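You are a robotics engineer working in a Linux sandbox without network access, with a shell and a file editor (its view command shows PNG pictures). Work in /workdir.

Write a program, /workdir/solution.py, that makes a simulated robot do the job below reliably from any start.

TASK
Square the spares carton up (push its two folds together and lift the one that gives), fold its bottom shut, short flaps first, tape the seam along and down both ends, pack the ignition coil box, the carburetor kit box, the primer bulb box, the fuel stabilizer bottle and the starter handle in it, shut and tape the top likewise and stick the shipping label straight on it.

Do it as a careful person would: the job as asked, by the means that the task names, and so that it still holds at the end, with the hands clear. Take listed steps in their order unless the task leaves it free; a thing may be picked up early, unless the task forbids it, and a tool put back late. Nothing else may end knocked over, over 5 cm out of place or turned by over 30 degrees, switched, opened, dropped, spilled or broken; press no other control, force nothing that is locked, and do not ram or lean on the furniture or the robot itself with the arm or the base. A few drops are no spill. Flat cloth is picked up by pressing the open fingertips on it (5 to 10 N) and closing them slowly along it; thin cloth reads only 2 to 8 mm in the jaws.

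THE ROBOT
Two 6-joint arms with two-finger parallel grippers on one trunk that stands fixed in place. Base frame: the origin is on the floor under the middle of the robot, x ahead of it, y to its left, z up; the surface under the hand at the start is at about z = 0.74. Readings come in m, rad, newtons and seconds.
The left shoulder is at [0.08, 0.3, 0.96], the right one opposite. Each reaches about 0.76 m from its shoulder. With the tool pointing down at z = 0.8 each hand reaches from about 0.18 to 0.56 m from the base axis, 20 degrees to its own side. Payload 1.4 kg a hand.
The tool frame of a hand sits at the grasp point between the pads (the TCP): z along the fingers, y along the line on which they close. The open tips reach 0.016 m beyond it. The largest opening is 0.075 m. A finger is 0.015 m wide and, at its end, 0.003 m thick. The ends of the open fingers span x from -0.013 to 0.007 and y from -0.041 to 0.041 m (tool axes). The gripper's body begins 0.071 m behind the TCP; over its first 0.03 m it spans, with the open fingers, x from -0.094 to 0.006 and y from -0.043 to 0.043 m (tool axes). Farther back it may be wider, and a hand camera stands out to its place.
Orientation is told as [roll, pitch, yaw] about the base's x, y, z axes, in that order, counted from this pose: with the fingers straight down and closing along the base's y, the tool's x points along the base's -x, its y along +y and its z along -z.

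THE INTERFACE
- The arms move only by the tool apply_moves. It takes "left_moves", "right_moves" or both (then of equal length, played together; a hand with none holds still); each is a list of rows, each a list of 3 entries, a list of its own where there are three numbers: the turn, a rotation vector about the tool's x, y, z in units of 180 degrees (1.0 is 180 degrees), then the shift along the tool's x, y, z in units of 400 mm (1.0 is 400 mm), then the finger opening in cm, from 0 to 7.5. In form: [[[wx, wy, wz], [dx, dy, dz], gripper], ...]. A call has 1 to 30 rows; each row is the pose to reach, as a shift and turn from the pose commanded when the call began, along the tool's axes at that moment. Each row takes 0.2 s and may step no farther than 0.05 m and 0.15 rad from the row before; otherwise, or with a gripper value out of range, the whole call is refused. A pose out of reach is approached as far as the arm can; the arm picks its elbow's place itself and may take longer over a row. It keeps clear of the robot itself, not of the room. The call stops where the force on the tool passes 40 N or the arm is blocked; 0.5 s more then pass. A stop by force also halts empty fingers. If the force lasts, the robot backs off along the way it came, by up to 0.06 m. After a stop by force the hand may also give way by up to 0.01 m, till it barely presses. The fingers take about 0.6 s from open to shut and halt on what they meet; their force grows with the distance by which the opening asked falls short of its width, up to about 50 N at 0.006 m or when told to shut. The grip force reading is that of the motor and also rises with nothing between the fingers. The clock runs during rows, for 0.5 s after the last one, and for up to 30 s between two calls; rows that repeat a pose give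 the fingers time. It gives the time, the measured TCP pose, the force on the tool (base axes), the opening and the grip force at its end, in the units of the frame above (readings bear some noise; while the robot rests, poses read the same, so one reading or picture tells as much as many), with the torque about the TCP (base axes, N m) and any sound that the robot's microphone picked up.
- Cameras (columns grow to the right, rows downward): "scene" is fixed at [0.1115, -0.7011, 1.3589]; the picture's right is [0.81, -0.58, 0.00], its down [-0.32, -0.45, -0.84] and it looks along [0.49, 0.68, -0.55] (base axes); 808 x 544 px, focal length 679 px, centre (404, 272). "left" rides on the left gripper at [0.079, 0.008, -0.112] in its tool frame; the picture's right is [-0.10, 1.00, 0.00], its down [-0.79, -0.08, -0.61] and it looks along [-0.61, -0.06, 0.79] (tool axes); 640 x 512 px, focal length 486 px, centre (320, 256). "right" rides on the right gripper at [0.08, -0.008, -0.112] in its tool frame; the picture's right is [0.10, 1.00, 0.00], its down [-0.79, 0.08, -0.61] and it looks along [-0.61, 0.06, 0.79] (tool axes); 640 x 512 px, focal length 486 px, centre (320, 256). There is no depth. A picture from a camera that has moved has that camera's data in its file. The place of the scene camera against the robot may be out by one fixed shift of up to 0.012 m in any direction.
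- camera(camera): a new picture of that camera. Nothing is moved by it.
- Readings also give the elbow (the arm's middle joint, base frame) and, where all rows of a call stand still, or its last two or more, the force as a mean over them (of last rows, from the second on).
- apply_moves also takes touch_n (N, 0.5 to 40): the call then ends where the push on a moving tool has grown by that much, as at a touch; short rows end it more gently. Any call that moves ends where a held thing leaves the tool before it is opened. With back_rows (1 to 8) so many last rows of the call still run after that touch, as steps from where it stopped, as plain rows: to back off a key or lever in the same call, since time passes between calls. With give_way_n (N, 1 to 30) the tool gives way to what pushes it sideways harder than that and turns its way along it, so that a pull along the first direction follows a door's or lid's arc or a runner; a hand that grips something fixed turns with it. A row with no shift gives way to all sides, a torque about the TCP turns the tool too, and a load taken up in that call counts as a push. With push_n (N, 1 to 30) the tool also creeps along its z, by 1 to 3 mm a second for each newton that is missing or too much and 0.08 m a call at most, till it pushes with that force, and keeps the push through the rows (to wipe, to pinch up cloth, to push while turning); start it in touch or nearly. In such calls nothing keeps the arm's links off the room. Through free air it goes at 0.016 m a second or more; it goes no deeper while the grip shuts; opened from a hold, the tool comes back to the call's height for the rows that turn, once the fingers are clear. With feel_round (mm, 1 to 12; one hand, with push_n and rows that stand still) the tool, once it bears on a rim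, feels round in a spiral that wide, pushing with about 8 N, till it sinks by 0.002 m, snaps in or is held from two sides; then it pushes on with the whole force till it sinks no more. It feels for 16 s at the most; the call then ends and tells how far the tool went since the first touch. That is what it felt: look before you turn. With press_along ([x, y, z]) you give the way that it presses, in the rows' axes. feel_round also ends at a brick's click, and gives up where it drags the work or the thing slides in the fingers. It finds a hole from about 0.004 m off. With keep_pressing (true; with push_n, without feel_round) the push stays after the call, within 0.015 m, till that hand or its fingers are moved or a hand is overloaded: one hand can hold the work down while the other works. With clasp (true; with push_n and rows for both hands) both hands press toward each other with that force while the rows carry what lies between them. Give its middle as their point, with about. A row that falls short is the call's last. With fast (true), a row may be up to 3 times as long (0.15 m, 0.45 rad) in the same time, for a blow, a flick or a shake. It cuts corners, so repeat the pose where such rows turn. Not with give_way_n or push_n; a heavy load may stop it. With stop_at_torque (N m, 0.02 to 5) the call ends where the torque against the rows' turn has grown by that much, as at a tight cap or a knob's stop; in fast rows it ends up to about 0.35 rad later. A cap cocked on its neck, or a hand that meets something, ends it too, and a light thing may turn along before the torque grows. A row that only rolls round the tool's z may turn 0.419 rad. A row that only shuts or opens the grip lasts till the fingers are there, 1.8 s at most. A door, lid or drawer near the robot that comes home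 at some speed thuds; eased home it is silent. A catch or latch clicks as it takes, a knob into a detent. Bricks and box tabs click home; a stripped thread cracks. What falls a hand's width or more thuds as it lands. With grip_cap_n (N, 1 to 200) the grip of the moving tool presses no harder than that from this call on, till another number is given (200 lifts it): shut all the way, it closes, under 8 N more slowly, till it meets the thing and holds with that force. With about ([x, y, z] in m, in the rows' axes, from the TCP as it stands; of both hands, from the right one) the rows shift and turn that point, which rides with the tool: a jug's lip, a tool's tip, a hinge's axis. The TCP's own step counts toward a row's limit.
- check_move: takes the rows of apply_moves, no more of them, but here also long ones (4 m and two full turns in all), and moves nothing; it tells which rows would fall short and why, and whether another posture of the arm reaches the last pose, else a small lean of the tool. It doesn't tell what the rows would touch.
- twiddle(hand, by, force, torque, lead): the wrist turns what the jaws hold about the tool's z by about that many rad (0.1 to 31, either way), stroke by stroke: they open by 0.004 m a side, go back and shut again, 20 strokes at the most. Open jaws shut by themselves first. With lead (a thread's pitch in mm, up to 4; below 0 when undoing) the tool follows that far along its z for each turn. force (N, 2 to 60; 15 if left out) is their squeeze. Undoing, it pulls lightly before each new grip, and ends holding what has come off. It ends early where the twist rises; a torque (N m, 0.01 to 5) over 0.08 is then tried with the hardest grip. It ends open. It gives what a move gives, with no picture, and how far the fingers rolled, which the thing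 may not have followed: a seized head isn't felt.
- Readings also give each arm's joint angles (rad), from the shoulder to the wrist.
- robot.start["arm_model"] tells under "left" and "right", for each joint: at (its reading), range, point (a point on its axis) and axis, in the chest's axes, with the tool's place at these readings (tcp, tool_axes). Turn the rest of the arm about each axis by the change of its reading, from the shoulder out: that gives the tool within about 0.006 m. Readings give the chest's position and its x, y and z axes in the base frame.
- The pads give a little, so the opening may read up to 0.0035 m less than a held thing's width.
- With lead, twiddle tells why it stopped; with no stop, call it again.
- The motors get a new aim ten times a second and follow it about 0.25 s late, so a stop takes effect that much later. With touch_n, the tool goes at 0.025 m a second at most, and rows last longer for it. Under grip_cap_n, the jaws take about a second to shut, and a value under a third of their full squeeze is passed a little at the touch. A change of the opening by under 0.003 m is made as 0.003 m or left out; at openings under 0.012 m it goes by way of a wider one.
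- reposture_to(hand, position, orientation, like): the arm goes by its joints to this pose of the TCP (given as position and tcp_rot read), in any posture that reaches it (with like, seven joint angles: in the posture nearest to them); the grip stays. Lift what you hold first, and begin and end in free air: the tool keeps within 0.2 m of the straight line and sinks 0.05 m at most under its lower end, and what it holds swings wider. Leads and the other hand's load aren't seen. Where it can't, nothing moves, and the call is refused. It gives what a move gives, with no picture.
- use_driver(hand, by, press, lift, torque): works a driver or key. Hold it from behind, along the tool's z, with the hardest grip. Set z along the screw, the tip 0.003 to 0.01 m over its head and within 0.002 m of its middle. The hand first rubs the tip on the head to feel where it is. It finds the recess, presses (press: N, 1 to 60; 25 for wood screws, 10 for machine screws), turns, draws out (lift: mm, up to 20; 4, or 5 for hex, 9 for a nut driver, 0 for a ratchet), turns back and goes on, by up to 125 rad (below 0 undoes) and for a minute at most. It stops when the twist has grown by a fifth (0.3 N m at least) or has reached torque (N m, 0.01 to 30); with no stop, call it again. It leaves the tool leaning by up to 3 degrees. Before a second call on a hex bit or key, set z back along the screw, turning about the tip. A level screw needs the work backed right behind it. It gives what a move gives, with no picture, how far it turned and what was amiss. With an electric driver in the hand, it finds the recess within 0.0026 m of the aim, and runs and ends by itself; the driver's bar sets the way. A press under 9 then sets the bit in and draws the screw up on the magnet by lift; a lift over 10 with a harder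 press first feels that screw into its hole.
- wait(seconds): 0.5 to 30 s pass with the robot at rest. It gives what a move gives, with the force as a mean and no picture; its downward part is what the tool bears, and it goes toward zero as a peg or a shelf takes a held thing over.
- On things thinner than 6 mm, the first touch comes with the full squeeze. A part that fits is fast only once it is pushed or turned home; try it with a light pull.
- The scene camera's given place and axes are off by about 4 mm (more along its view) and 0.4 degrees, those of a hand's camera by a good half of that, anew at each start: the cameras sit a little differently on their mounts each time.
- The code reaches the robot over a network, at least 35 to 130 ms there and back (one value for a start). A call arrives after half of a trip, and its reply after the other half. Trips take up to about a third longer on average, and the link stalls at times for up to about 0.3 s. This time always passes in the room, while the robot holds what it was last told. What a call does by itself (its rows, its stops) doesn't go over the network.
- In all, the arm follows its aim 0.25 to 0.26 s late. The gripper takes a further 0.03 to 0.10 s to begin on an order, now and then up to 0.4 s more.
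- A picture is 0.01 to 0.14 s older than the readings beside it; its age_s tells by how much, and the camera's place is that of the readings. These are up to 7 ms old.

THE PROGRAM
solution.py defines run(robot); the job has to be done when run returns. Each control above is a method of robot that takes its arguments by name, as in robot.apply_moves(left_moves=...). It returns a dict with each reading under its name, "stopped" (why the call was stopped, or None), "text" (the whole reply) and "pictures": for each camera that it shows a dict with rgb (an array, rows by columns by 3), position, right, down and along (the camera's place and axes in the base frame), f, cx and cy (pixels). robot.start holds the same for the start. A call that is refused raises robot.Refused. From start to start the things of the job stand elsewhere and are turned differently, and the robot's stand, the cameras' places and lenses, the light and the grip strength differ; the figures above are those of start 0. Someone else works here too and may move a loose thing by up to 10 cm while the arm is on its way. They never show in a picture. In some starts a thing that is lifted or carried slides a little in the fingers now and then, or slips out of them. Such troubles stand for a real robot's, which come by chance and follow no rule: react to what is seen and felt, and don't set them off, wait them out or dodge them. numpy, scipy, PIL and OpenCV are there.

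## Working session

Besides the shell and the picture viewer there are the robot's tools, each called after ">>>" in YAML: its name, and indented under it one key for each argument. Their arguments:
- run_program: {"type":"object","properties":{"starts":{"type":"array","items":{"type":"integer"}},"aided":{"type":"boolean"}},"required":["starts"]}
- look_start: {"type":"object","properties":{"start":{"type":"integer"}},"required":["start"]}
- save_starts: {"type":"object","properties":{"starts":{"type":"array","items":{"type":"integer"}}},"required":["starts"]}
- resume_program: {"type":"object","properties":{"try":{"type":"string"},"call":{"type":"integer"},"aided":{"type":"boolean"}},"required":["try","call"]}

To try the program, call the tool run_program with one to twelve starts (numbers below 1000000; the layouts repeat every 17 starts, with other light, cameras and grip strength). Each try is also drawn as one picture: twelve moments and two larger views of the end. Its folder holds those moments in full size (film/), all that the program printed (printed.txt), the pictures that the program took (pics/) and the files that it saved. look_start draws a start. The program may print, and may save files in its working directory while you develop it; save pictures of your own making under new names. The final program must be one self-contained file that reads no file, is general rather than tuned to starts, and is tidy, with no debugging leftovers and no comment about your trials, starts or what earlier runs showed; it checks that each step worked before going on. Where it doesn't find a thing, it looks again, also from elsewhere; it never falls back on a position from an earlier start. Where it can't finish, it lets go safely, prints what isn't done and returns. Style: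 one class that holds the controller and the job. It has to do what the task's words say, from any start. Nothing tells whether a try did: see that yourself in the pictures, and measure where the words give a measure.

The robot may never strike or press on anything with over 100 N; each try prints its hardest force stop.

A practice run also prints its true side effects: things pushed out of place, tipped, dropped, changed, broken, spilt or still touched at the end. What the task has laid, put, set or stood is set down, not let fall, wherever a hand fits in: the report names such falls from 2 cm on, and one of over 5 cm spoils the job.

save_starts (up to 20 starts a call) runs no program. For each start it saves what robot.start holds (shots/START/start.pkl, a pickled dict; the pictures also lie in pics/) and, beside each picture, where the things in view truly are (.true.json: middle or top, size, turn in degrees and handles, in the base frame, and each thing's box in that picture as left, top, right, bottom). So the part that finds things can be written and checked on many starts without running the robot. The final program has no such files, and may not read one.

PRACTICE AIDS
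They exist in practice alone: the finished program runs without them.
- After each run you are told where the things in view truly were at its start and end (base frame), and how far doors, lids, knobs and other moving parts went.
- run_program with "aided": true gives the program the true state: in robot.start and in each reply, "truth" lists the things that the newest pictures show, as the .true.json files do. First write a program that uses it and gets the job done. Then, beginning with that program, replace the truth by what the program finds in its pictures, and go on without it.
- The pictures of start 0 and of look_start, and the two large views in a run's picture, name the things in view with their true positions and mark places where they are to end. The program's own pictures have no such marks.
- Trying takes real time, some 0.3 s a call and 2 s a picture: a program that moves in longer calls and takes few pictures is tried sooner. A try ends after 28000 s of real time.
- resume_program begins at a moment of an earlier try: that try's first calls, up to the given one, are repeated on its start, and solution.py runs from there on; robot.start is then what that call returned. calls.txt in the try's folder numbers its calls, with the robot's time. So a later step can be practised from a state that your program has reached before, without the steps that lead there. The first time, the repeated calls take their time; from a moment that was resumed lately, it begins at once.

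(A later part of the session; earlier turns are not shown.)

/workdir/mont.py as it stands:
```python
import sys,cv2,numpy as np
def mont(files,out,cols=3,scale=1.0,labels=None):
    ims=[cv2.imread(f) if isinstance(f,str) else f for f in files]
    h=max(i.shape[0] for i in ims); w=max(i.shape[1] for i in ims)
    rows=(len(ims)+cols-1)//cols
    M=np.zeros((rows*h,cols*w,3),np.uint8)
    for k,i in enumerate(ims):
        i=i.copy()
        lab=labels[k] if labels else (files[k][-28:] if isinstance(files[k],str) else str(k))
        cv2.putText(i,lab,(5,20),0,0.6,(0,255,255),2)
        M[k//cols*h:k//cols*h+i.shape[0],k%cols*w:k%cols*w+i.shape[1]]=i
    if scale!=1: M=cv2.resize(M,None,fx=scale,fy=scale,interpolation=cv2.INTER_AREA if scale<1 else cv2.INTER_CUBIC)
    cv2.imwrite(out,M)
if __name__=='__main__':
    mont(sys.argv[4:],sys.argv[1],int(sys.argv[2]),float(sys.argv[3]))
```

View /workdir/v/a.png

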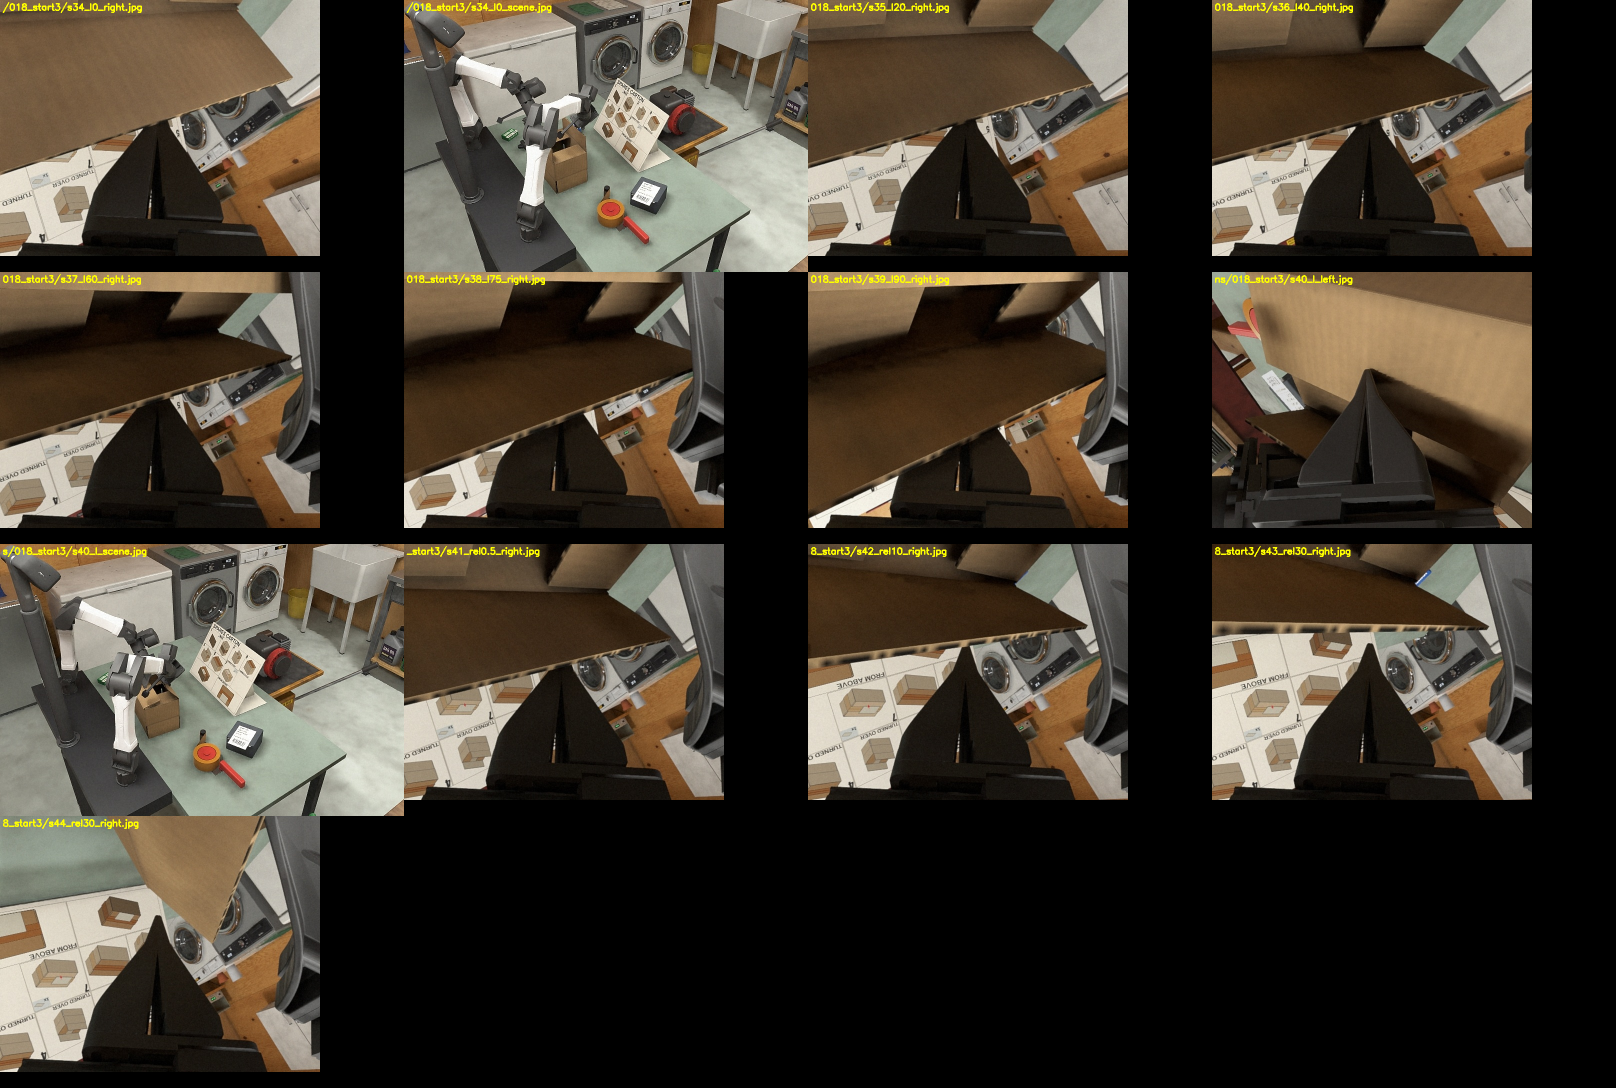

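```bash
cd /workdir && ls && wc -l *.py && cat b.sh m.sh
```

```text
__pycache__
b.sh
e1.py
e2.py
e3.py
e4.py
e5.py
e6.py
e7.py
e8.py
e9.py
geo.py
kin.py
lib.py
m.sh
mont.py
pics
runs
shots
solution.py
start0
t1.py
t2.py
t3.py
t3b.py
t4.py
t5.py
v
vis.py
   13 e1.py
   14 e2.py
   24 e3.py
   39 e4.py
   27 e5.py
   13 e6.py
   33 e7.py
   18 e8.py
   15 e9.py
   20 geo.py
   35 kin.py
  205 lib.py
   15 mont.py
  220 solution.py
    9 t1.py
   30 t2.py
   30 t3.py
   31 t3b.py
   17 t4.py
   16 t5.py
   58 vis.py
  882 total
#!/bin/bash
cat lib.py "$@" > solution.py; python3 -m py_compile solution.py
#!/bin/bash
# m.sh cols scale [glob]  -> montage of the last run's snaps
d=$(ls -d runs/* | sort | tail -1); python3 mont.py v/a.png $1 $2 $d/${3:-s}*${4}.jpg; echo $d
```

```bash
cd /workdir && cat lib.py
```

```text
import time,json,pickle
import numpy as np, cv2
from scipy.spatial.transform import Rotation as Rot
np.set_printoptions(precision=4,suppress=True,linewidth=200)
R0=np.diag([-1.,1.,-1.]); UP=np.array([0,0,1.]); HANDS=('left','right')
def rpy(r): return Rot.from_euler('xyz',r).as_matrix()@R0
def rv(v): return Rot.from_rotvec(np.asarray(v,float)).as_matrix()
def logr(R): return Rot.from_matrix(R).as_rotvec()
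def Rz(a): return rv([0,0,np.radians(a)])
def Ry(a): return rv([0,np.radians(a),0])
def Rx(a): return rv([np.radians(a),0,0])
def V(*a): return np.array(a,float)
def unit(v): v=np.asarray(v,float); return v/np.linalg.norm(v)
def sind(a): return np.sin(np.radians(a))
def cosd(a): return np.cos(np.radians(a))
def zx(z,x):
    z=unit(z); x=unit(np.asarray(x,float)-z*np.dot(x,z)); return np.c_[x,np.cross(z,x),z]
def zy(z,y):
    z=unit(z); y=unit(np.asarray(y,float)-z*np.dot(y,z)); return np.c_[np.cross(y,z),y,z]
IDX=[0,1,3,4,5,6]
class Arm:
    def __init__(s,m,chest):
        s.at=np.array(m['at'])[IDX]; s.rng=np.array(m['range'])[IDX]
        s.pt=np.array(m['point'])[IDX]+chest; s.ax=np.array(m['axis'])[IDX]; s.ax/=np.linalg.norm(s.ax,axis=1)[:,None]
        s.tcp=np.array(m['tcp'])+chest; s.R=Rot.from_matrix(np.array(m['tool_axes']).T).as_matrix()
        s.K=[np.array([[0,-a[2],a[1]],[a[2],0,-a[0]],[-a[1],a[0],0]]) for a in s.ax]; s.K2=[k@k for k in s.K]
    def fk(s,q,full=False):
        R=np.eye(3); t=np.zeros(3); P=[];A=[]
        for i in range(6):
            P.append(R@s.pt[i]+t);A.append(R@s.ax[i])
            d=q[i]-s.at[i]; r=np.eye(3)+np.sin(d)*s.K[i]+(1-np.cos(d))*s.K2[i]
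            t=t+R@(s.pt[i]-r@s.pt[i]); R=R@r
        p=R@s.tcp+t
        return (p,R@s.R,np.array(P),np.array(A)) if full else (p,R@s.R)
    cal=np.zeros(15)
    def grav(s,q):
        p,R,P,A=s.fk(q,True)
        X=np.array([(P[1]+P[2])/2,P[2],(P[2]+P[3])/2,P[3],P[4],P[5],p+R@V(-.04,0,-.08)]); m=V(1,.4,.6,.4,.4,.4,.7); k=V(2,2,3,3,4,5,6)
        Mm=(k[None]>np.arange(6)[:,None])*m; c=Mm@X-Mm.sum(1)[:,None]*P
        return -9.81*(A[:,0]*c[:,1]-A[:,1]*c[:,0])
    def dq(s,q): return s.cal[:6]+np.radians([0,.09,.12,.3,.3,.3])*s.grav(q)
    def true(s,q):
        p,R=s.fk(q+s.dq(q)); return p+s.cal[12:15],R
    def solve(s,p,R,q):
        t,m,_=ik0(s,p-s.cal[12:15],R); t=t[0]; r=t-s.dq(t-s.dq(t))
        if m[0,2]>0 and (r>s.rng[:,0]+.015).all() and (r<s.rng[:,1]-.015).all(): return r,0
        d=s.dq(q); rng=s.rng; s.rng=rng+d[:,None]+V(.015,-.015)
        t,e=s.ik(p-s.cal[12:15],R,q+d); s.rng=rng
        return t-s.dq(t-d),e
    def jac(s,q,at=V(0,0,0)):
        p,R,P,A=s.fk(q,True); return np.vstack([np.cross(A,p+R@at-P).T,A.T])
    def ik(s,p,R,q=None,n=60):
        q=np.array(s.at if q is None else q,float)
        for _ in range(n):
            pp,RR,P,A=s.fk(q,True)
            e=np.r_[p-pp,0.2*logr(R@RR.T)]
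            if e@e<1e-9: break
            J=np.vstack([np.cross(A,pp-P).T,0.2*A.T])
            dq=J.T@np.linalg.solve(J@J.T+1e-4*np.eye(6),e)
            dq*=min(1,0.4/np.abs(dq).max())
            q=np.clip(q+dq,s.rng[:,0],s.rng[:,1])
        return q,float(np.linalg.norm(e))
def ARMS():
    m={'left': {'at': [0.01222, 0.13718, 0.0, 1.59994, 1.38981, 1.58389, 0.01187], 'range': [[-2.58309, 3.01942], [-1.53589, 2.05949], [0.0, 0.0], [0.03491, 3.05433], [-1.53589, 1.53589], [0.03491, 3.10669], [-2.05949, 2.05949]], 'point': [[0.06, 0.3, -0.0409], [0.08, 0.2997, 0.0], [0.08, 0.2997, 0.0], [0.1161, 0.2993, 0.2615], [0.3676, 0.2962, 0.2802], [0.4082, 0.2957, 0.2067], [0.3692, 0.2967, 0.1709]], 'axis': [[0.0, 0.0, -1.0], [0.0122, 0.9999, 0.0], [0.0, 0.0, 0.0], [0.0122, 0.9999, 0.0], [0.0122, 0.9999, 0.0], [0.9998, -0.0122, 0.0148], [-0.015, -0.0129, 0.9998]], 'slides': [False, False, False, False, False, False, False], 'tcp': [0.3272, 0.2984, 0.0392], 'tool_axes': [[-0.9999, 0.0004, -0.0149], [0.0002, 0.9999, 0.0129], [0.015, 0.0129, -0.9998]]}, 'right': {'at': [0.84387, 0.44104, 0.0, 1.37672, 1.31196, 1.55806, 0.83758], 'range': [[-2.58309, 3.01942], [-1.53589, 2.05949], [0.0, 0.0], [0.03491, 3.05433], [-1.53589, 1.53589], [0.03491, 3.10669], [-2.05949, 2.05949]], 'point': [[0.06, -0.3, -0.0409], [0.0733, -0.285, 0.0], [0.0733, -0.285, 0.0], [0.1482, -0.2008, 0.2387], [0.3158, -0.0123, 0.237], [0.3426, 0.0178, 0.1635], [0.3163, -0.0111, 0.1277]], 'axis': [[0.0, 0.0, 1.0], [-0.7473, 0.6645, 0.0], [0.0, 0.0, 0.0], [-0.7473, 0.6645, 0.0], [-0.7473, 0.6645, 0.0], [-0.6645, -0.7472, -0.0119], [-0.0016, 0.0174, -0.9998]], 'slides': [False, False, False, False, False, False, False], 'tcp': [0.2721, -0.0091, -0.0032], 'tool_axes': [[-1.0, -0.0065, 0.0015], [-0.0064, 0.9998, 0.0174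], [-0.0016, 0.0174, -0.9998]]}}
    return {h:Arm(m[h],V(0,0,0.96)) for h in HANDS}
_LOG=open('log.txt','w') if __name__!='lib' else __import__('sys').stdout
def print(*a): _LOG.write(' '.join(str(x) for x in a)+'\n'); _LOG.flush()
FRIC=V(.007,.007,.010,.009,.007,.009)
KP=V(80,80,80,10,10,10)
class Dev:
    def __init__(s,robot,cal=None,state=None):
        s.robot=robot; s.r=robot.start; s.T={}; s.upd(s.r); s.n=0; s.k=0
        s.arm=ARMS()
        if cal:
            c=pickle.load(open(f'/workdir/v/cal{cal}.pkl','rb'))
            for h in HANDS: s.arm[h].cal=c[h]
        s.bias={h:np.zeros(6) for h in HANDS}; s.sgn={h:np.zeros(6) for h in HANDS}; s.grip={h:7.5 for h in HANDS}
        s.cmd={};s.des={};s.goal={};s.push={};s.qc={};s.at={h:V(0,0,.014) for h in HANDS}
        if state: s.__dict__.update(pickle.load(open(state,'rb')))
        else:
            for h in HANDS: s.sync(h)
    def mark(s,name):
        s.wait(0.5); print('MARK',name,'call',s.n)
        pickle.dump({k:getattr(s,k) for k in('bias','sgn','grip','cmd','des','goal','push','qc','at','n','T','k','x') if hasattr(s,k)},open(f'mark_{name}.pkl','wb'))
    def sync(s,h):
        s.cmd[h]=(np.array(s.r[h+'_position']),rpy(s.r[h+'_tcp_rot'])); s.des[h]=s.q(h); s.goal[h]=s.pose(h); s.sgn[h]=np.zeros(6); s.push[h]=np.zeros(3); s.qc[h]=s.q(h)
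    def upd(s,r):
        s.seen=set()
        for t in r.get('truth') or []: s.T[t['name']]=t; s.seen.add(t['name'])
    def q(s,h): return np.array(s.r[h+'_joint angles'])[IDX]
    def pose(s,h): return s.arm[h].true(s.q(h))
    def pos(s,h): return s.pose(h)[0]
    def rot(s,h): return s.pose(h)[1]
    def go(s,left=None,right=None,v=0.03,w=0.11,hold=0,quiet=False,ff=1,**kw):
        paths={h:(p if isinstance(p,list) else [p]) for h,p in (('left',left),('right',right)) if p is not None}
        n=max(len(p) for p in paths.values())
        cur={h:[*s.goal[h],s.grip[h],s.push[h]] for h in paths}; rows={h:[] for h in paths}
        for i in range(n):
            nxt={}
            for h,P in paths.items():
                t=list(P[min(i,len(P)-1)])+[None]*4
                nxt[h]=[cur[h][k] if t[k] is None else t[k] for k in range(4)]; nxt[h][0]=np.array(nxt[h][0],float)
            m=int(max(1,*[np.ceil(max(np.linalg.norm(nxt[h][0]-cur[h][0])/v,np.linalg.norm(logr(cur[h][1].T@nxt[h][1]))/w,np.linalg.norm(nxt[h][3]-cur[h][3])/2)-1e-6) for h in paths]))
            for h in paths:
                a,b=cur[h],nxt[h]; W=logr(a[1].T@b[1])
                rows[h]+=[[a[0]+(b[0]-a[0])*k/m,a[1]@rv(W*k/m),b[2],a[3]+(b[3]-a[3])*k/m] for k in range(1,m+1)]
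            cur=nxt
        for h in paths:
            rows[h]+=[rows[h][-1]]*hold
            q=s.des[h]; sg=s.sgn[h]; out=[]; worst=0
            for p,R,g,F in rows[h]:
                t,e=s.arm[h].solve(p,R,q); worst=max(worst,e); sg=np.clip(sg+(t-q)/0.002,-1,1); q=t
                qc=q+s.bias[h]+ff*FRIC*sg+s.arm[h].jac(q,s.at[h])[:3].T@F/KP; out.append((s.arm[h].fk(qc),g,q,sg,(p,R),F,qc))
            if worst>0.002: print('  IKERR',h,round(worst,4))
            rows[h]=out
        N=len(next(iter(rows.values()))); i=0
        while i<N:
            j=min(N,i+30)
            j=min([j]+[k for h in paths for k in range(i+1,j) if np.linalg.norm(logr(s.cmd[h][1].T@rows[h][k][0][1]))>2.8])
            args={}
            for h in paths:
                p0,Ra=s.cmd[h]
                args[h+'_moves']=[[(logr(Ra.T@R)/np.pi).tolist(),(Ra.T@(p-p0)/0.4).tolist(),float(g)] for (p,R),g,*_ in rows[h][i:j]]
            s.r=s.robot.apply_moves(**args,**kw); s.upd(s.r); s.n+=1
            for h in paths: s.cmd[h],s.grip[h],s.des[h],s.sgn[h],s.goal[h],s.push[h],s.qc[h]=rows[h][j-1]
            if 'out of reach' in s.r['text']: s.r['stopped']='reach'
            if s.r['stopped']:
                print('  STOPPED',s.r['stopped'])
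                for h in paths: s.sync(h)
                break
            i=j
        if not quiet: s.rep(list(paths))
        return not s.r['stopped']
    def settle(s,hs=HANDS,n=2,tol=0.002):
        for _ in range(n):
            todo=[h for h in hs if np.linalg.norm(s.pos(h)-s.goal[h][0])>tol or np.linalg.norm(logr(s.rot(h)@s.goal[h][1].T))>tol*8]
            if not todo: break
            for h in todo:
                e=s.des[h]-s.q(h); sg=np.where(np.abs(e)>0.003,np.sign(e),s.sgn[h])
                s.bias[h]=s.bias[h]+np.where(np.abs(e)>0.003,e,0); s.sgn[h]=sg
            s.go(**{h:s.goal[h] for h in todo},hold=1)
    def rep(s,hs=HANDS):
        for h in hs:
            p,R=s.pose(h)
            print(f' #{s.n} t={s.r["t"]} {h[0]} p',np.round(p,3),'e',np.round(1e3*(p-s.goal[h][0]),1),'deg',np.round(np.degrees(logr(R@s.goal[h][1].T)),1),'F',s.r[h+'_ft_force'],'w',s.r[h+'_width'],'q',np.round(s.q(h),2))
            open('kp.txt','a').write(json.dumps([h,(s.q(h)-s.qc[h]).tolist(),(s.arm[h].jac(s.q(h)).T@np.r_[s.r[h+'_ft_force'],s.r[h+'_wrist_torque']]).tolist(),s.sgn[h].tolist(),s.arm[h].grav(s.q(h)).tolist()])+'\n')
        for l in s.r['text'].split('\n'):
            if not l.startswith(('t:','left_','right_','chest','right joints','left joints')): print('  TEXT',l)
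    def post(s,h,p,R,like=None):
        q,e=s.arm[h].solve(np.array(p,float),R,s.des[h] if like is None else np.array(like,float)); P,RR=s.arm[h].fk(q+s.bias[h])
        s.r=s.robot.reposture_to(hand=h,position=P.tolist(),orientation=Rot.from_matrix(RR@R0).as_euler('xyz').tolist(),like=np.insert(q,2,0).tolist()); s.n+=1; s.upd(s.r)
        s.cmd[h]=(P,RR); s.des[h]=q; s.sgn[h]=np.zeros(6); s.goal[h]=(np.array(p,float),R); s.rep([h])
    def wait(s,t): s.r=s.robot.wait(seconds=t); s.n+=1; s.upd(s.r)
    def cam(s,c):
        r=s.robot.camera(camera=c); s.n+=1; s.upd(r); p=r['pictures'][c]
        if c!='scene':
            a=s.arm[c]; q=s.q(c); tp,tR=np.array(s.r[c+'_position']),rpy(s.r[c+'_tcp_rot']); p1,R1=a.true(q)
            p=dict(p); p['position']=p1+R1@(tR.T@(p['position']-tp)+a.cal[6:9]); dR=R1@rv(a.cal[9:12])@tR.T
            for k in('right','down','along'): p[k]=dR@p[k]
        return p
    def snap(s,name,cams=('scene',)):
        s.k+=1
        for c in cams:
            p=s.cam(c); im=np.ascontiguousarray(p['rgb'][:,:,::-1])
            cv2.imwrite(f's{s.k:02d}_{name}_{c}.jpg',im,[1,95])
            pickle.dump({'pic':p,'T':{k:s.T[k] for k in s.seen},'r':{k:v for k,v in s.r.items() if k not in('pictures','truth')},'pose':{h:s.pose(h) for h in HANDS}},open(f's{s.k:02d}_{name}_{c}.pkl','wb'))
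        s.state(name)
    def state(s,name=''):
        c=s.T.get('spares carton',{})
        print(f'== {name} #{s.n} carton',c.get('centre'),c.get('yaw'),c.get('tilt'),'' if 'spares carton' in s.seen else '(stale)',' '.join(''.join(w[0] if w!='back' else 'k' for w in k.split()[2:])+'=%d'%t['now'] for k,t in sorted(s.T.items()) if 'now' in t and k in s.seen))
CAMP={'left':V(.079,.008,-.112),'right':V(.08,-.008,-.112)}
CAMA={'left':V(-.61,-.06,.79),'right':V(-.61,.06,.79)}
def view(d,h,tgt,az,el,dist,roll=0,up=10):
    """tool pose whose camera sits at az/el/dist from tgt; target appears 'up' deg above picture centre"""
    c=tgt+dist*V(cosd(az)*cosd(el),sind(az)*cosd(el),sind(el)); look=unit(tgt-c)
    a=Ry(up)@unit(CAMA[h]); T=zx(a,V(1,0,0))
    Wm=zx(look,V(-cosd(az)*sind(el),-sind(az)*sind(el),cosd(el)))@Rz(roll)
    R=Wm@T.T
    return c-R@CAMP[h],R
def bestq(d,h,p,R,n=12):
    a=d.arm[h]; rng=np.random.default_rng(0); out=[]
    for k in range(n):
        q0=d.q(h) if k==0 else rng.uniform([-1.2,-.3,.6,-1.2,.3,-2],[1.5,1.3,2.6,1.4,2.8,2])
        q,e=a.solve(p,R,q0)
        if e<1e-3: out.append((np.abs(q-d.q(h)).sum(),q))
    return min(out,key=lambda t:t[0])[1] if out else None
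def ik0(a,p,R):
    """closed form, vectorised; returns q (n,6), margin to joint limits, points elbow,P4,W"""
    p=np.atleast_2d(p); R=R.reshape(-1,3,3); b=a.pt[0]*V(1,1,0); n0=a.ax[1]; f0=np.cross(n0,UP)
    cx=lambda X:X@f0+1j*X[2]
    W0=a.pt[5]+a.ax[5]*((a.pt[4]-a.pt[5])@a.ax[5]); S=cx(a.pt[1]-b); u=cx(a.pt[2]-a.pt[1]); v=cx(a.pt[3]-a.pt[2]); w=cx(W0-a.pt[3])
    z0=a.R[:,2]; W=p+R@(a.R.T@(W0-a.tcp)); az=np.arctan2(W[:,1]-b[1],W[:,0]-b[0]); f=np.c_[np.cos(az),np.sin(az),0*az]; n=np.cross(UP,f)
    z=R[:,:,2]; d=(z*f).sum(1)+1j*z[:,2]; dl=-np.angle(d/cx(z0))
    P=((W-b)*f).sum(1)+1j*W[:,2]-w*np.exp(-1j*dl); D=P-S
    cg=(abs(D)**2-abs(u)**2-abs(v)**2)/(2*abs(u)*abs(v)); g=np.arccos(np.clip(cg,-1,1))+np.angle(v/u)
    s=-np.angle(D/(u+v*np.exp(-1j*g))); psi=(np.arcsin(np.clip((z*n).sum(1),-1,1))-np.arcsin(z0@n0))*np.sign(np.cross(a.ax[4],z0)@n0)
    e=cx(a.ax[4])*np.exp(-1j*dl); a5=f*e.real[:,None]+UP*e.imag[:,None]
    rho=np.angle((a.ax[4]@a.R[:,0]+1j*a.ax[4]@a.R[:,1])/((a5*R[:,:,0]).sum(1)+1j*(a5*R[:,:,1]).sum(1)))*np.sign(a.ax[5]@z0)
    q=a.at+np.c_[a.ax[0][2]*(az-np.arctan2(f0[1],f0[0])),s,g,dl-s-g,psi,rho]; mid=a.rng.mean(1); q=(q-mid+np.pi)%(2*np.pi)-np.pi+mid
    m=np.minimum(q-a.rng[:,0],a.rng[:,1]-q); m[:,2]=np.where(cg>1,-(cg-1)*3,m[:,2])
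    un=lambda c:b+f*c.real[:,None]+UP*c.imag[:,None]
    return q,m,np.stack([un(S+u*np.exp(-1j*s)),un(P),W],1)
def tipat(tip,R,g=0,F=0*UP): return (tip-0.016*R[:,2]+0.003*R[:,0],R,g,F)
def path(f,As,**kw): L=[f(a,**kw) for a in As]; return {h:[l[h] for l in L] for h in L[0]}
X=V(1,0,0); Y=V(0,1,0)
```

```bash
cd /workdir && for f in e4.py e6.py e7.py e8.py e9.py; do echo "### $f"; cat $f; done; cat vis.py; cat geo.py
```

```text
### e4.py
def run(robot):
    d=Dev(robot,3,'/workdir/runs/008_start3/mark_touch.pkl')
    c=d.T['spares carton']; o=V(*c['centre'][:2],0.74); C=Rz(c['yaw']); ex,ey=C[:,0],C[:,1]
    def tool(dirn,phi): return zx(dirn*cosd(phi)-UP*sind(phi),-ey)
    def at(tip,dirn,phi,F=0,dn=0):
        R=tool(dirn,phi)
        return (tip-0.016*R[:,2]+0.003*R[:,0],R,0,F*dirn-dn*UP)
    def tipz(h): p,R=d.pose(h); return (p+0.016*R[:,2]-0.003*R[:,0])[2]
    A=o-0.108*ex; Cc=o+0.258*ex
    d.go(left=at(A-0.012*ex+0.002*UP,ex,58),right=at(Cc+0.012*ex+0.002*UP,-ex,60),hold=1)
    d.go(left=at(A-0.008*ex,ex,58,0,4),right=at(Cc+0.008*ex,-ex,60,0,4),hold=2)
    zl,zr=tipz('left'),tipz('right'); print('table',zl,zr)
    for dz in (5,7,3.5):
        off=0
        for k in range(6):
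            b=Cc+(zr-0.74+dz*1e-3+off)*UP
            d.go(left=at(A,ex,58,0,3),right=at(b+0.003*ex,-ex,60),hold=1,quiet=True); e=zr+dz*1e-3-tipz('right'); print('e',e)
            if abs(e)<0.0006: break
            off+=e
        d.go(left=at(A,ex,58,5,3),right=at(b,-ex,60,5),hold=2); print('dz',tipz('left')-zl,tipz('right')-zr)
        d.go(left=at(A,ex,58,30,4),right=at(b,-ex,60,30),hold=2); print('dz',tipz('left')-zl,tipz('right')-zr)
        d.go(right=at(b+0.015*UP,-ex,60,30),v=0.003,hold=1); print('dz',tipz('left')-zl,tipz('right')-zr)
        d.snap(f'z{dz}',['right'])
        if d.T['spares carton back wall']['now']<170: break
        d.go(left=at(A,ex,58,0,3),right=at(b,-ex,60,0),quiet=True)
        d.go(right=at(Cc+0.008*ex,-ex,60,0,4),quiet=True)
    d.mark('open')
    c=d.T['spares carton']; o=V(*c['centre'][:2],0.74); A=o-0.108*ex; B=o+0.105*ex+0.0035*UP
    def arc(th,F):
        b=B+0.15*(ex*cosd(th)+UP*sind(th)); u=unit(A-b); t=at(b+0.003*ex-0.002*UP,-ex,60)
        return dict(left=(*at(A,ex,58)[:3],F*ex*abs(u@ex)-3*UP),right=(*t[:3],F*u))
    d.go(**arc(12,12)); d.snap('a12',['right'])
    for th in range(15,91,5):
        d.go(**arc(th,8),v=0.005,quiet=th%15>0)
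        if th%15==0: d.snap(f'a{th}',['right'])
    d.snap('sq',['scene','left']); d.mark('sq')
    p=d.goal['right'][0]
    d.go(right=(p+0.04*ex+0.03*UP,None,None,0*UP),left=(d.goal['left'][0]-0.02*ex+0.01*UP,None,None,0*UP))
    d.snap('rel'); d.wait(3); d.snap('rel3'); d.wait(20); d.snap('rel20')
### e6.py
def run(robot):
    d=Dev(robot,3)
    t=V(0.405,-0.25,0.77)
    d.go(left=(V(.3,.42,.98),R0),right=(V(.3,-.3,.98),R0),v=.045)
    for az,el,dist,tt,rolls in [(180,85,.3,V(.403,-.34,.77),(180,0)),(180,85,.19,t,(180,0)),(180,55,.2,t,(180,0)),(90,35,.2,t,(180,0,90,-90)),(135,35,.2,t,(180,0,90,-90)),(45,40,.2,t,(180,0,90,-90)),(0,50,.2,t,(180,0,90,-90)),(180,50,.25,V(.41,-.4,.77),(180,0,90,-90)),(-90,50,.25,V(.41,-.4,.77),(180,0,90,-90))]:
        for roll in rolls:
            p,R=view(d,'right',tt,az,el,dist,roll); q=bestq(d,'right',p,R)
            low=min((p+R@V(x,y,z))[2] for x,y,z in[(0,.04,.016),(0,-.04,.016),(-.094,.045,-.071),(-.094,-.045,-.071),(.1,0,-.12)])
            if q is None or low<0.805: print('skip',az,el,roll,q is None,low); continue
            try:
                d.post('right',p+0.08*UP,R,q); d.go(right=(p,R),hold=1)
            except robot.Refused as e: print('ref',az,el,roll,e); continue
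            d.snap(f'g{az}_{el}',['right']); d.go(right=(p+0.08*UP,R)); break
### e7.py
def tipat(tip,R,g=0,F=0*UP): return (tip-0.016*R[:,2]+0.003*R[:,0],R,g,F)
def frame(d):
    T=d.T; c=T['spares carton']; return c
def run(robot):
    d=Dev(robot,3,'/workdir/runs/012_start3/mark_sq.pkl')
    c=d.T['spares carton']; o=V(*c['centre'][:2],0.74); C=Rz(c['yaw']); ex,ey=C[:,0],C[:,1]
    def tool(dirn,phi): return zx(dirn*cosd(phi)-UP*sind(phi),-ey)
    B=o+0.105*ex+0.0035*UP
    def arc(th,F,up=0):
        b=B+0.15*(ex*cosd(th)+UP*sind(th)); return tipat(b+0.003*ex+up*UP,tool(-ex,np.interp(th,[110,150],[60,78])),0,-F*UP)
    d.go(right=arc(97,6),hold=1)
    d.go(left=[(d.goal['left'][0]-0.02*ex+0.02*UP,None,None,0*UP),(d.goal['left'][0]-0.12*ex+0.17*UP,)])
    d.go(right=[arc(t,5) for t in range(100,151,5)],v=0.01); d.snap('a150',['right'])
    d.go(right=[arc(t,2) for t in range(145,94,-5)]+[arc(90,0,0.01),arc(85,0,0.04)],v=0.01); d.snap('rel',['right','scene'])
    d.mark('square')
    c=d.T['spares carton']; C=Rz(c['yaw']); M=V(*c['centre'][:2],0.74+0.0785)
    def clasp(M,C,u,gap,F,beta=55):
        ex=C[:,0]; ey=C[:,1]; U=ey*cosd(u)-UP*sind(u); X=-ey*sind(u)-UP*cosd(u)
        return {h:tipat(M-s*ex*(0.1085+0.002+gap),zx(s*ex*cosd(beta)+U*sind(beta),X),0,s*F*ex) for h,s in(('left',1),('right',-1))}
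    k=clasp(M,C,80,0.03,0)
    d.go(left=[(k['left'][0]+.08*UP,k['left'][1]),k['left']],right=[(k['right'][0]+.12*UP,k['right'][1]),k['right']])
    d.go(**clasp(M,C,80,0,0),v=.01); d.go(**clasp(M,C,80,0,7),hold=1); d.snap('clasp',['scene'])
    d.go(**clasp(M+.03*UP,C,80,0,7),v=.015); M=V(.42,.03,M[2]); C=Rz(-90)
    d.go(**clasp(M+.03*UP,C,80,0,7),v=.02);d.snap('moved',['scene']); d.go(**clasp(M,C,80,0,7),v=.01); d.go(**clasp(M,C,80,0,0)); d.go(**clasp(M,C,80,0.025,0),v=.015); d.snap('down',['scene'])
    c=d.T['spares carton']; C=Rz(c['yaw']); M=V(*c['centre'][:2],0.74+0.0785)
    d.go(**clasp(M,C,38,0.025,0)); d.go(**clasp(M,C,38,0,0),v=.01); d.go(**clasp(M,C,38,0,7),hold=1); d.snap('clasp2',['scene'])
    for k in range(1,7):
        a=15*k; m=V(M[0]+(.36-M[0])*k/6,M[1],0.74+0.015+0.0785*cosd(a)+0.123*sind(a))
        d.go(**clasp(m,C,38+a,0,7),v=.02)
        if k%2==0: d.snap(f'tip{a}')
    m[2]=0.74+0.123
    d.go(**clasp(m,C,128,0,7),v=.006); d.go(**clasp(m,C,128,0,0)); d.go(**clasp(m,C,128,0.025,0),v=.015); d.snap('up',['scene'])
    d.go(**clasp(m,C,90,0.05,0)); d.go(**clasp(m+.12*UP,C,90,0.08,0)); d.snap('up2',['scene','left','right']); d.mark('up'); print(d.T)
### e8.py
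def run(robot):
    d=Dev(robot,3,'/workdir/runs/015_start3/mark_up.pkl')
    M=V(.355,.0335,.912); X=V(1,0,0); Y=V(0,1,0)
    def short(a,r=.045,off=.005):
        out={}
        for h,s in(('left',1),('right',-1)):
            i=-s*Y; lean=np.interp(a,[0,90,140],[35,22,12]); R=zx(i*sind(lean)-UP*cosd(lean),-X)
            out[h]=tipat(M-.0035*UP-i*.107+r*(i*sind(a)+UP*cosd(a))+off*(-i*cosd(a)+UP*sind(a))-.025*X,R)
        return out
    def path(f,As,**kw): L=[f(a,**kw) for a in As]; return {h:[l[h] for l in L] for h in L[0]}
    d.go(**short(0,off=.03)); d.go(**short(0),v=.01); d.snap('s0',['left'])
    d.go(**path(short,range(10,91,10)),v=.01); d.snap('s90',['left','scene'])
    d.go(**path(short,range(80,-1,-10)),v=.01); d.snap('r90',['left'])
    d.go(**path(short,range(10,121,10)),v=.01); d.snap('s120',['left'])
    d.go(**path(short,range(110,39,-10)),v=.01); d.snap('r120',['left'])
    d.go(**path(short,range(50,141,10)),v=.01); d.snap('s140',['left','scene'])
    d.go(**path(short,range(130,59,-10)),v=.01); d.snap('r140',['left'])
    d.go(**{h:(d.goal[h][0]+.06*UP+s*.03*Y,) for h,s in(('left',1),('right',-1))}); d.snap('done',['left','right','scene']); d.mark('short')
### e9.py
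def run(robot):
    d=Dev(robot,3,'/workdir/runs/017_start3/mark_short.pkl')
    M=V(.357,.0345,.912)
    def long(a,r=.062,off=.011,F=0,up=0,side=0):
        out={}
        for h,s,u in(('left',1,80),('right',-1,65)):
            i=s*X; R=Ry(u-90)@zx(-s*Y*sind(35)-UP*cosd(35),-X); n=-i*cosd(a)+UP*sind(a)
            out[h]=tipat(M-i*.077+r*(i*sind(a)+UP*cosd(a))-i*cosd(a)*off+UP*sind(a)*.004+up*UP+s*(.01+side)*Y,R,0,-F*n)
        return out
    d.go(**long(0,off=.035,up=.04)); d.go(**long(0,off=.035)); d.go(**long(0,off=.02),v=.01); d.snap('l0',['right','scene'])
    for a in (20,40,60,75,90):
        d.go(**path(long,[a-10,a],F=min(5,a/10)),v=.008); d.snap(f'l{a}',['right'])
    d.snap('l',['scene','left']); d.mark('long')
    for T in (0.5,10,30,30):
        d.wait(T); d.go(**path(long,[80,70,60,50,40]),v=.01); d.snap(f'rel{T}',['right']); d.go(**path(long,[50,60,70,80,90],F=5),v=.01)
from lib import *
from scipy import ndimage
from scipy.optimize import least_squares
L,W,H,TH,FL=0.21,0.15,0.096,0.0035,0.075
def panels(theta,bot=(0,0,0,0),top=(0,0,0,0)):
    """boxes (centre, axes, half) in carton frame: origin mid front wall inner face, x along, y to top, z inward. order front,right,back,left"""
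    d=V(cosd(theta),0,sind(theta)); A=V(-L/2,0,0); B=-A; P=[A,B,B+W*d,A+W*d,A]; Y=V(0,1,0); out=[]
    for i in range(4):
        u=P[i+1]-P[i]; n=np.linalg.norm(u); u=u/n; inw=np.cross(u,Y); m=(P[i]+P[i+1])/2-inw*TH/2
        hh=H/2-(0.0035 if i%2 else 0)
        out.append((m,np.c_[u,Y,inw],V(n/2,hh,TH/2)))
        for sg,a in ((-1,bot[i]),(1,top[i])):
            e=sg*Y*cosd(a)+inw*sind(a)
            out.append((m+sg*Y*hh+e*FL/2,np.c_[u,e,np.cross(u,e)],V(n/2-0.003,FL/2,TH/2)))
    return out
def project(p,X):
    X=X-p['position']; z=X@p['along']
    return np.stack([p['cx']+p['f']*(X@p['right'])/z,p['cy']+p['f']*(X@p['down'])/z],-1)
def hits(boxes,o,D):
    t=np.full(len(D),np.inf)
    for c,R,h in boxes:
        oo=(o-c)@R; dd=D@R; dd=np.where(np.abs(dd)<1e-9,1e-9,dd)
        a=(-h-oo)/dd; b=(h-oo)/dd; lo=np.minimum(a,b).max(1); hi=np.maximum(a,b).min(1)
        t=np.where((lo<hi)&(lo>0)&(lo<t),lo,t)
    return t
def rays(p,uv): return p['along']+(uv[:,:1]-p['cx'])/p['f']*p['right']+(uv[:,1:]-p['cy'])/p['f']*p['down']
def edge_points(boxes,step=0.008):
    idx=[];loc=[];tan=[]
    for i,(c,R,h) in enumerate(boxes):
        for a in range(3):
            if h[a]<0.004: continue
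            b,e=(a+1)%3,(a+2)%3; n=int(2*h[a]/step)
            for sb in(-1,1):
                for se in(-1,1):
                    X=np.zeros((n,3)); X[:,a]=((np.arange(n)+.5)/n*2-1); X[:,b]=sb; X[:,e]=se
                    loc.append(X); idx+=[i]*n; tan+=[a]*n
    return np.array(idx),np.vstack(loc),np.array(tan)
def place(boxes,idx,loc):
    C=np.array([b[0] for b in boxes]);R=np.array([b[1] for b in boxes]);Hh=np.array([b[2] for b in boxes])
    return C[idx]+np.einsum('nij,nj->ni',R[idx],loc*Hh[idx])
def silhouette(boxes,p):
    idx,loc,tan=edge_points(boxes); X=place(boxes,idx,loc); T=np.array([b[1] for b in boxes])[idx,:,tan]
    uv=project(p,X); t=project(p,X+1e-3*T)-uv; t/=np.linalg.norm(t,axis=1)[:,None]+1e-12; n=np.c_[-t[:,1],t[:,0]]
    a=np.isfinite(hits(boxes,p['position'],rays(p,uv+0.4*n))); b=np.isfinite(hits(boxes,p['position'],rays(p,uv-0.4*n)))
    n=np.where(a[:,None],-n,n); k=a!=b
    k&=~np.isfinite(hits(boxes,p['position'],rays(p,uv+8*n)))&((X-p['position'])@p['along']>0.03)
    return idx[k],loc[k],uv[k],n[k]
def warm(p):
    f=cv2.GaussianBlur(p['rgb'].astype('f4'),(0,0),0.8)+6
    return np.log(f[...,0]/f[...,1]),f.mean(2)
def match(p,uv,n,reach):
    w,g=p.setdefault('warm',warm(p)); s=np.arange(-reach-4,reach+4.1,0.5)
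    P=(uv[:,None]+n[:,None]*s[None,:,None]).astype('f4')-0.5
    a=cv2.remap(w,P[...,0],P[...,1],cv2.INTER_LINEAR,borderValue=np.nan); gg=cv2.remap(g,P[...,0],P[...,1],cv2.INTER_LINEAR)
    k=np.r_[np.ones(6),0,-np.ones(6)]/6
    r=ndimage.correlate1d(a,k,axis=1); r[:,:8]=0; r[:,-8:]=0; r=np.nan_to_num(r)
    j=r.argmax(1); i=np.arange(len(j)); ok=(r[i,j]>0.08)&(gg[i,np.minimum(j+8,len(s)-1)]>70)
    return uv+n*s[j][:,None],ok
import numpy as np,cv2,pickle,json
def shot(s,c='scene'): return pickle.load(open(f'/workdir/shots/{s}/start.pkl','rb'))['pictures'][c]
def proj(p,X):
    X=np.atleast_2d(X)-p['position']; z=X@p['along']
    return np.c_[p['cx']+p['f']*(X@p['right'])/z,p['cy']+p['f']*(X@p['down'])/z]
def ray(p,u,v): return p['along']+(u-p['cx'])/p['f']*p['right']+(v-p['cy'])/p['f']*p['down']
def onz(p,u,v,z):
    r=ray(p,u,v); return p['position']+r*(z-p['position'][2])/r[2]
def ortho(p,z,x0=-0.3,x1=1.0,y0=-0.9,y1=0.9,res=0.002):
    xs=np.arange(x1,x0,-res); ys=np.arange(y1,y0,-res)
    X=np.stack(np.broadcast_arrays(xs[:,None],ys[None,:],z),-1).reshape(-1,3)
    uv=proj(p,X).reshape(len(xs),len(ys),2).astype('f4'); uv[((X-p['position'])@p['along']).reshape(len(xs),len(ys))<0.01]=-9
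    return cv2.remap(np.ascontiguousarray(p['rgb'][:,:,::-1]),uv[...,0],uv[...,1],cv2.INTER_LINEAR)
def grid(im,x1=1.0,y1=0.9,res=0.002,step=0.1):
    im=im.copy()
    for x in np.arange(-1,1.5,step):
        r=int(round((x1-x)/res)); cv2.line(im,(0,r),(im.shape[1],r),(255,255,0),1); cv2.putText(im,f'{x:.2f}',(0,r-2),0,0.4,(0,255,255),1)
    for y in np.arange(-1,1.5,step):
        c=int(round((y1-y)/res)); cv2.line(im,(c,0),(c,im.shape[0]),(255,255,0),1); cv2.putText(im,f'{y:.2f}',(c+1,im.shape[0]-4),0,0.4,(0,255,255),1)
    return im
```

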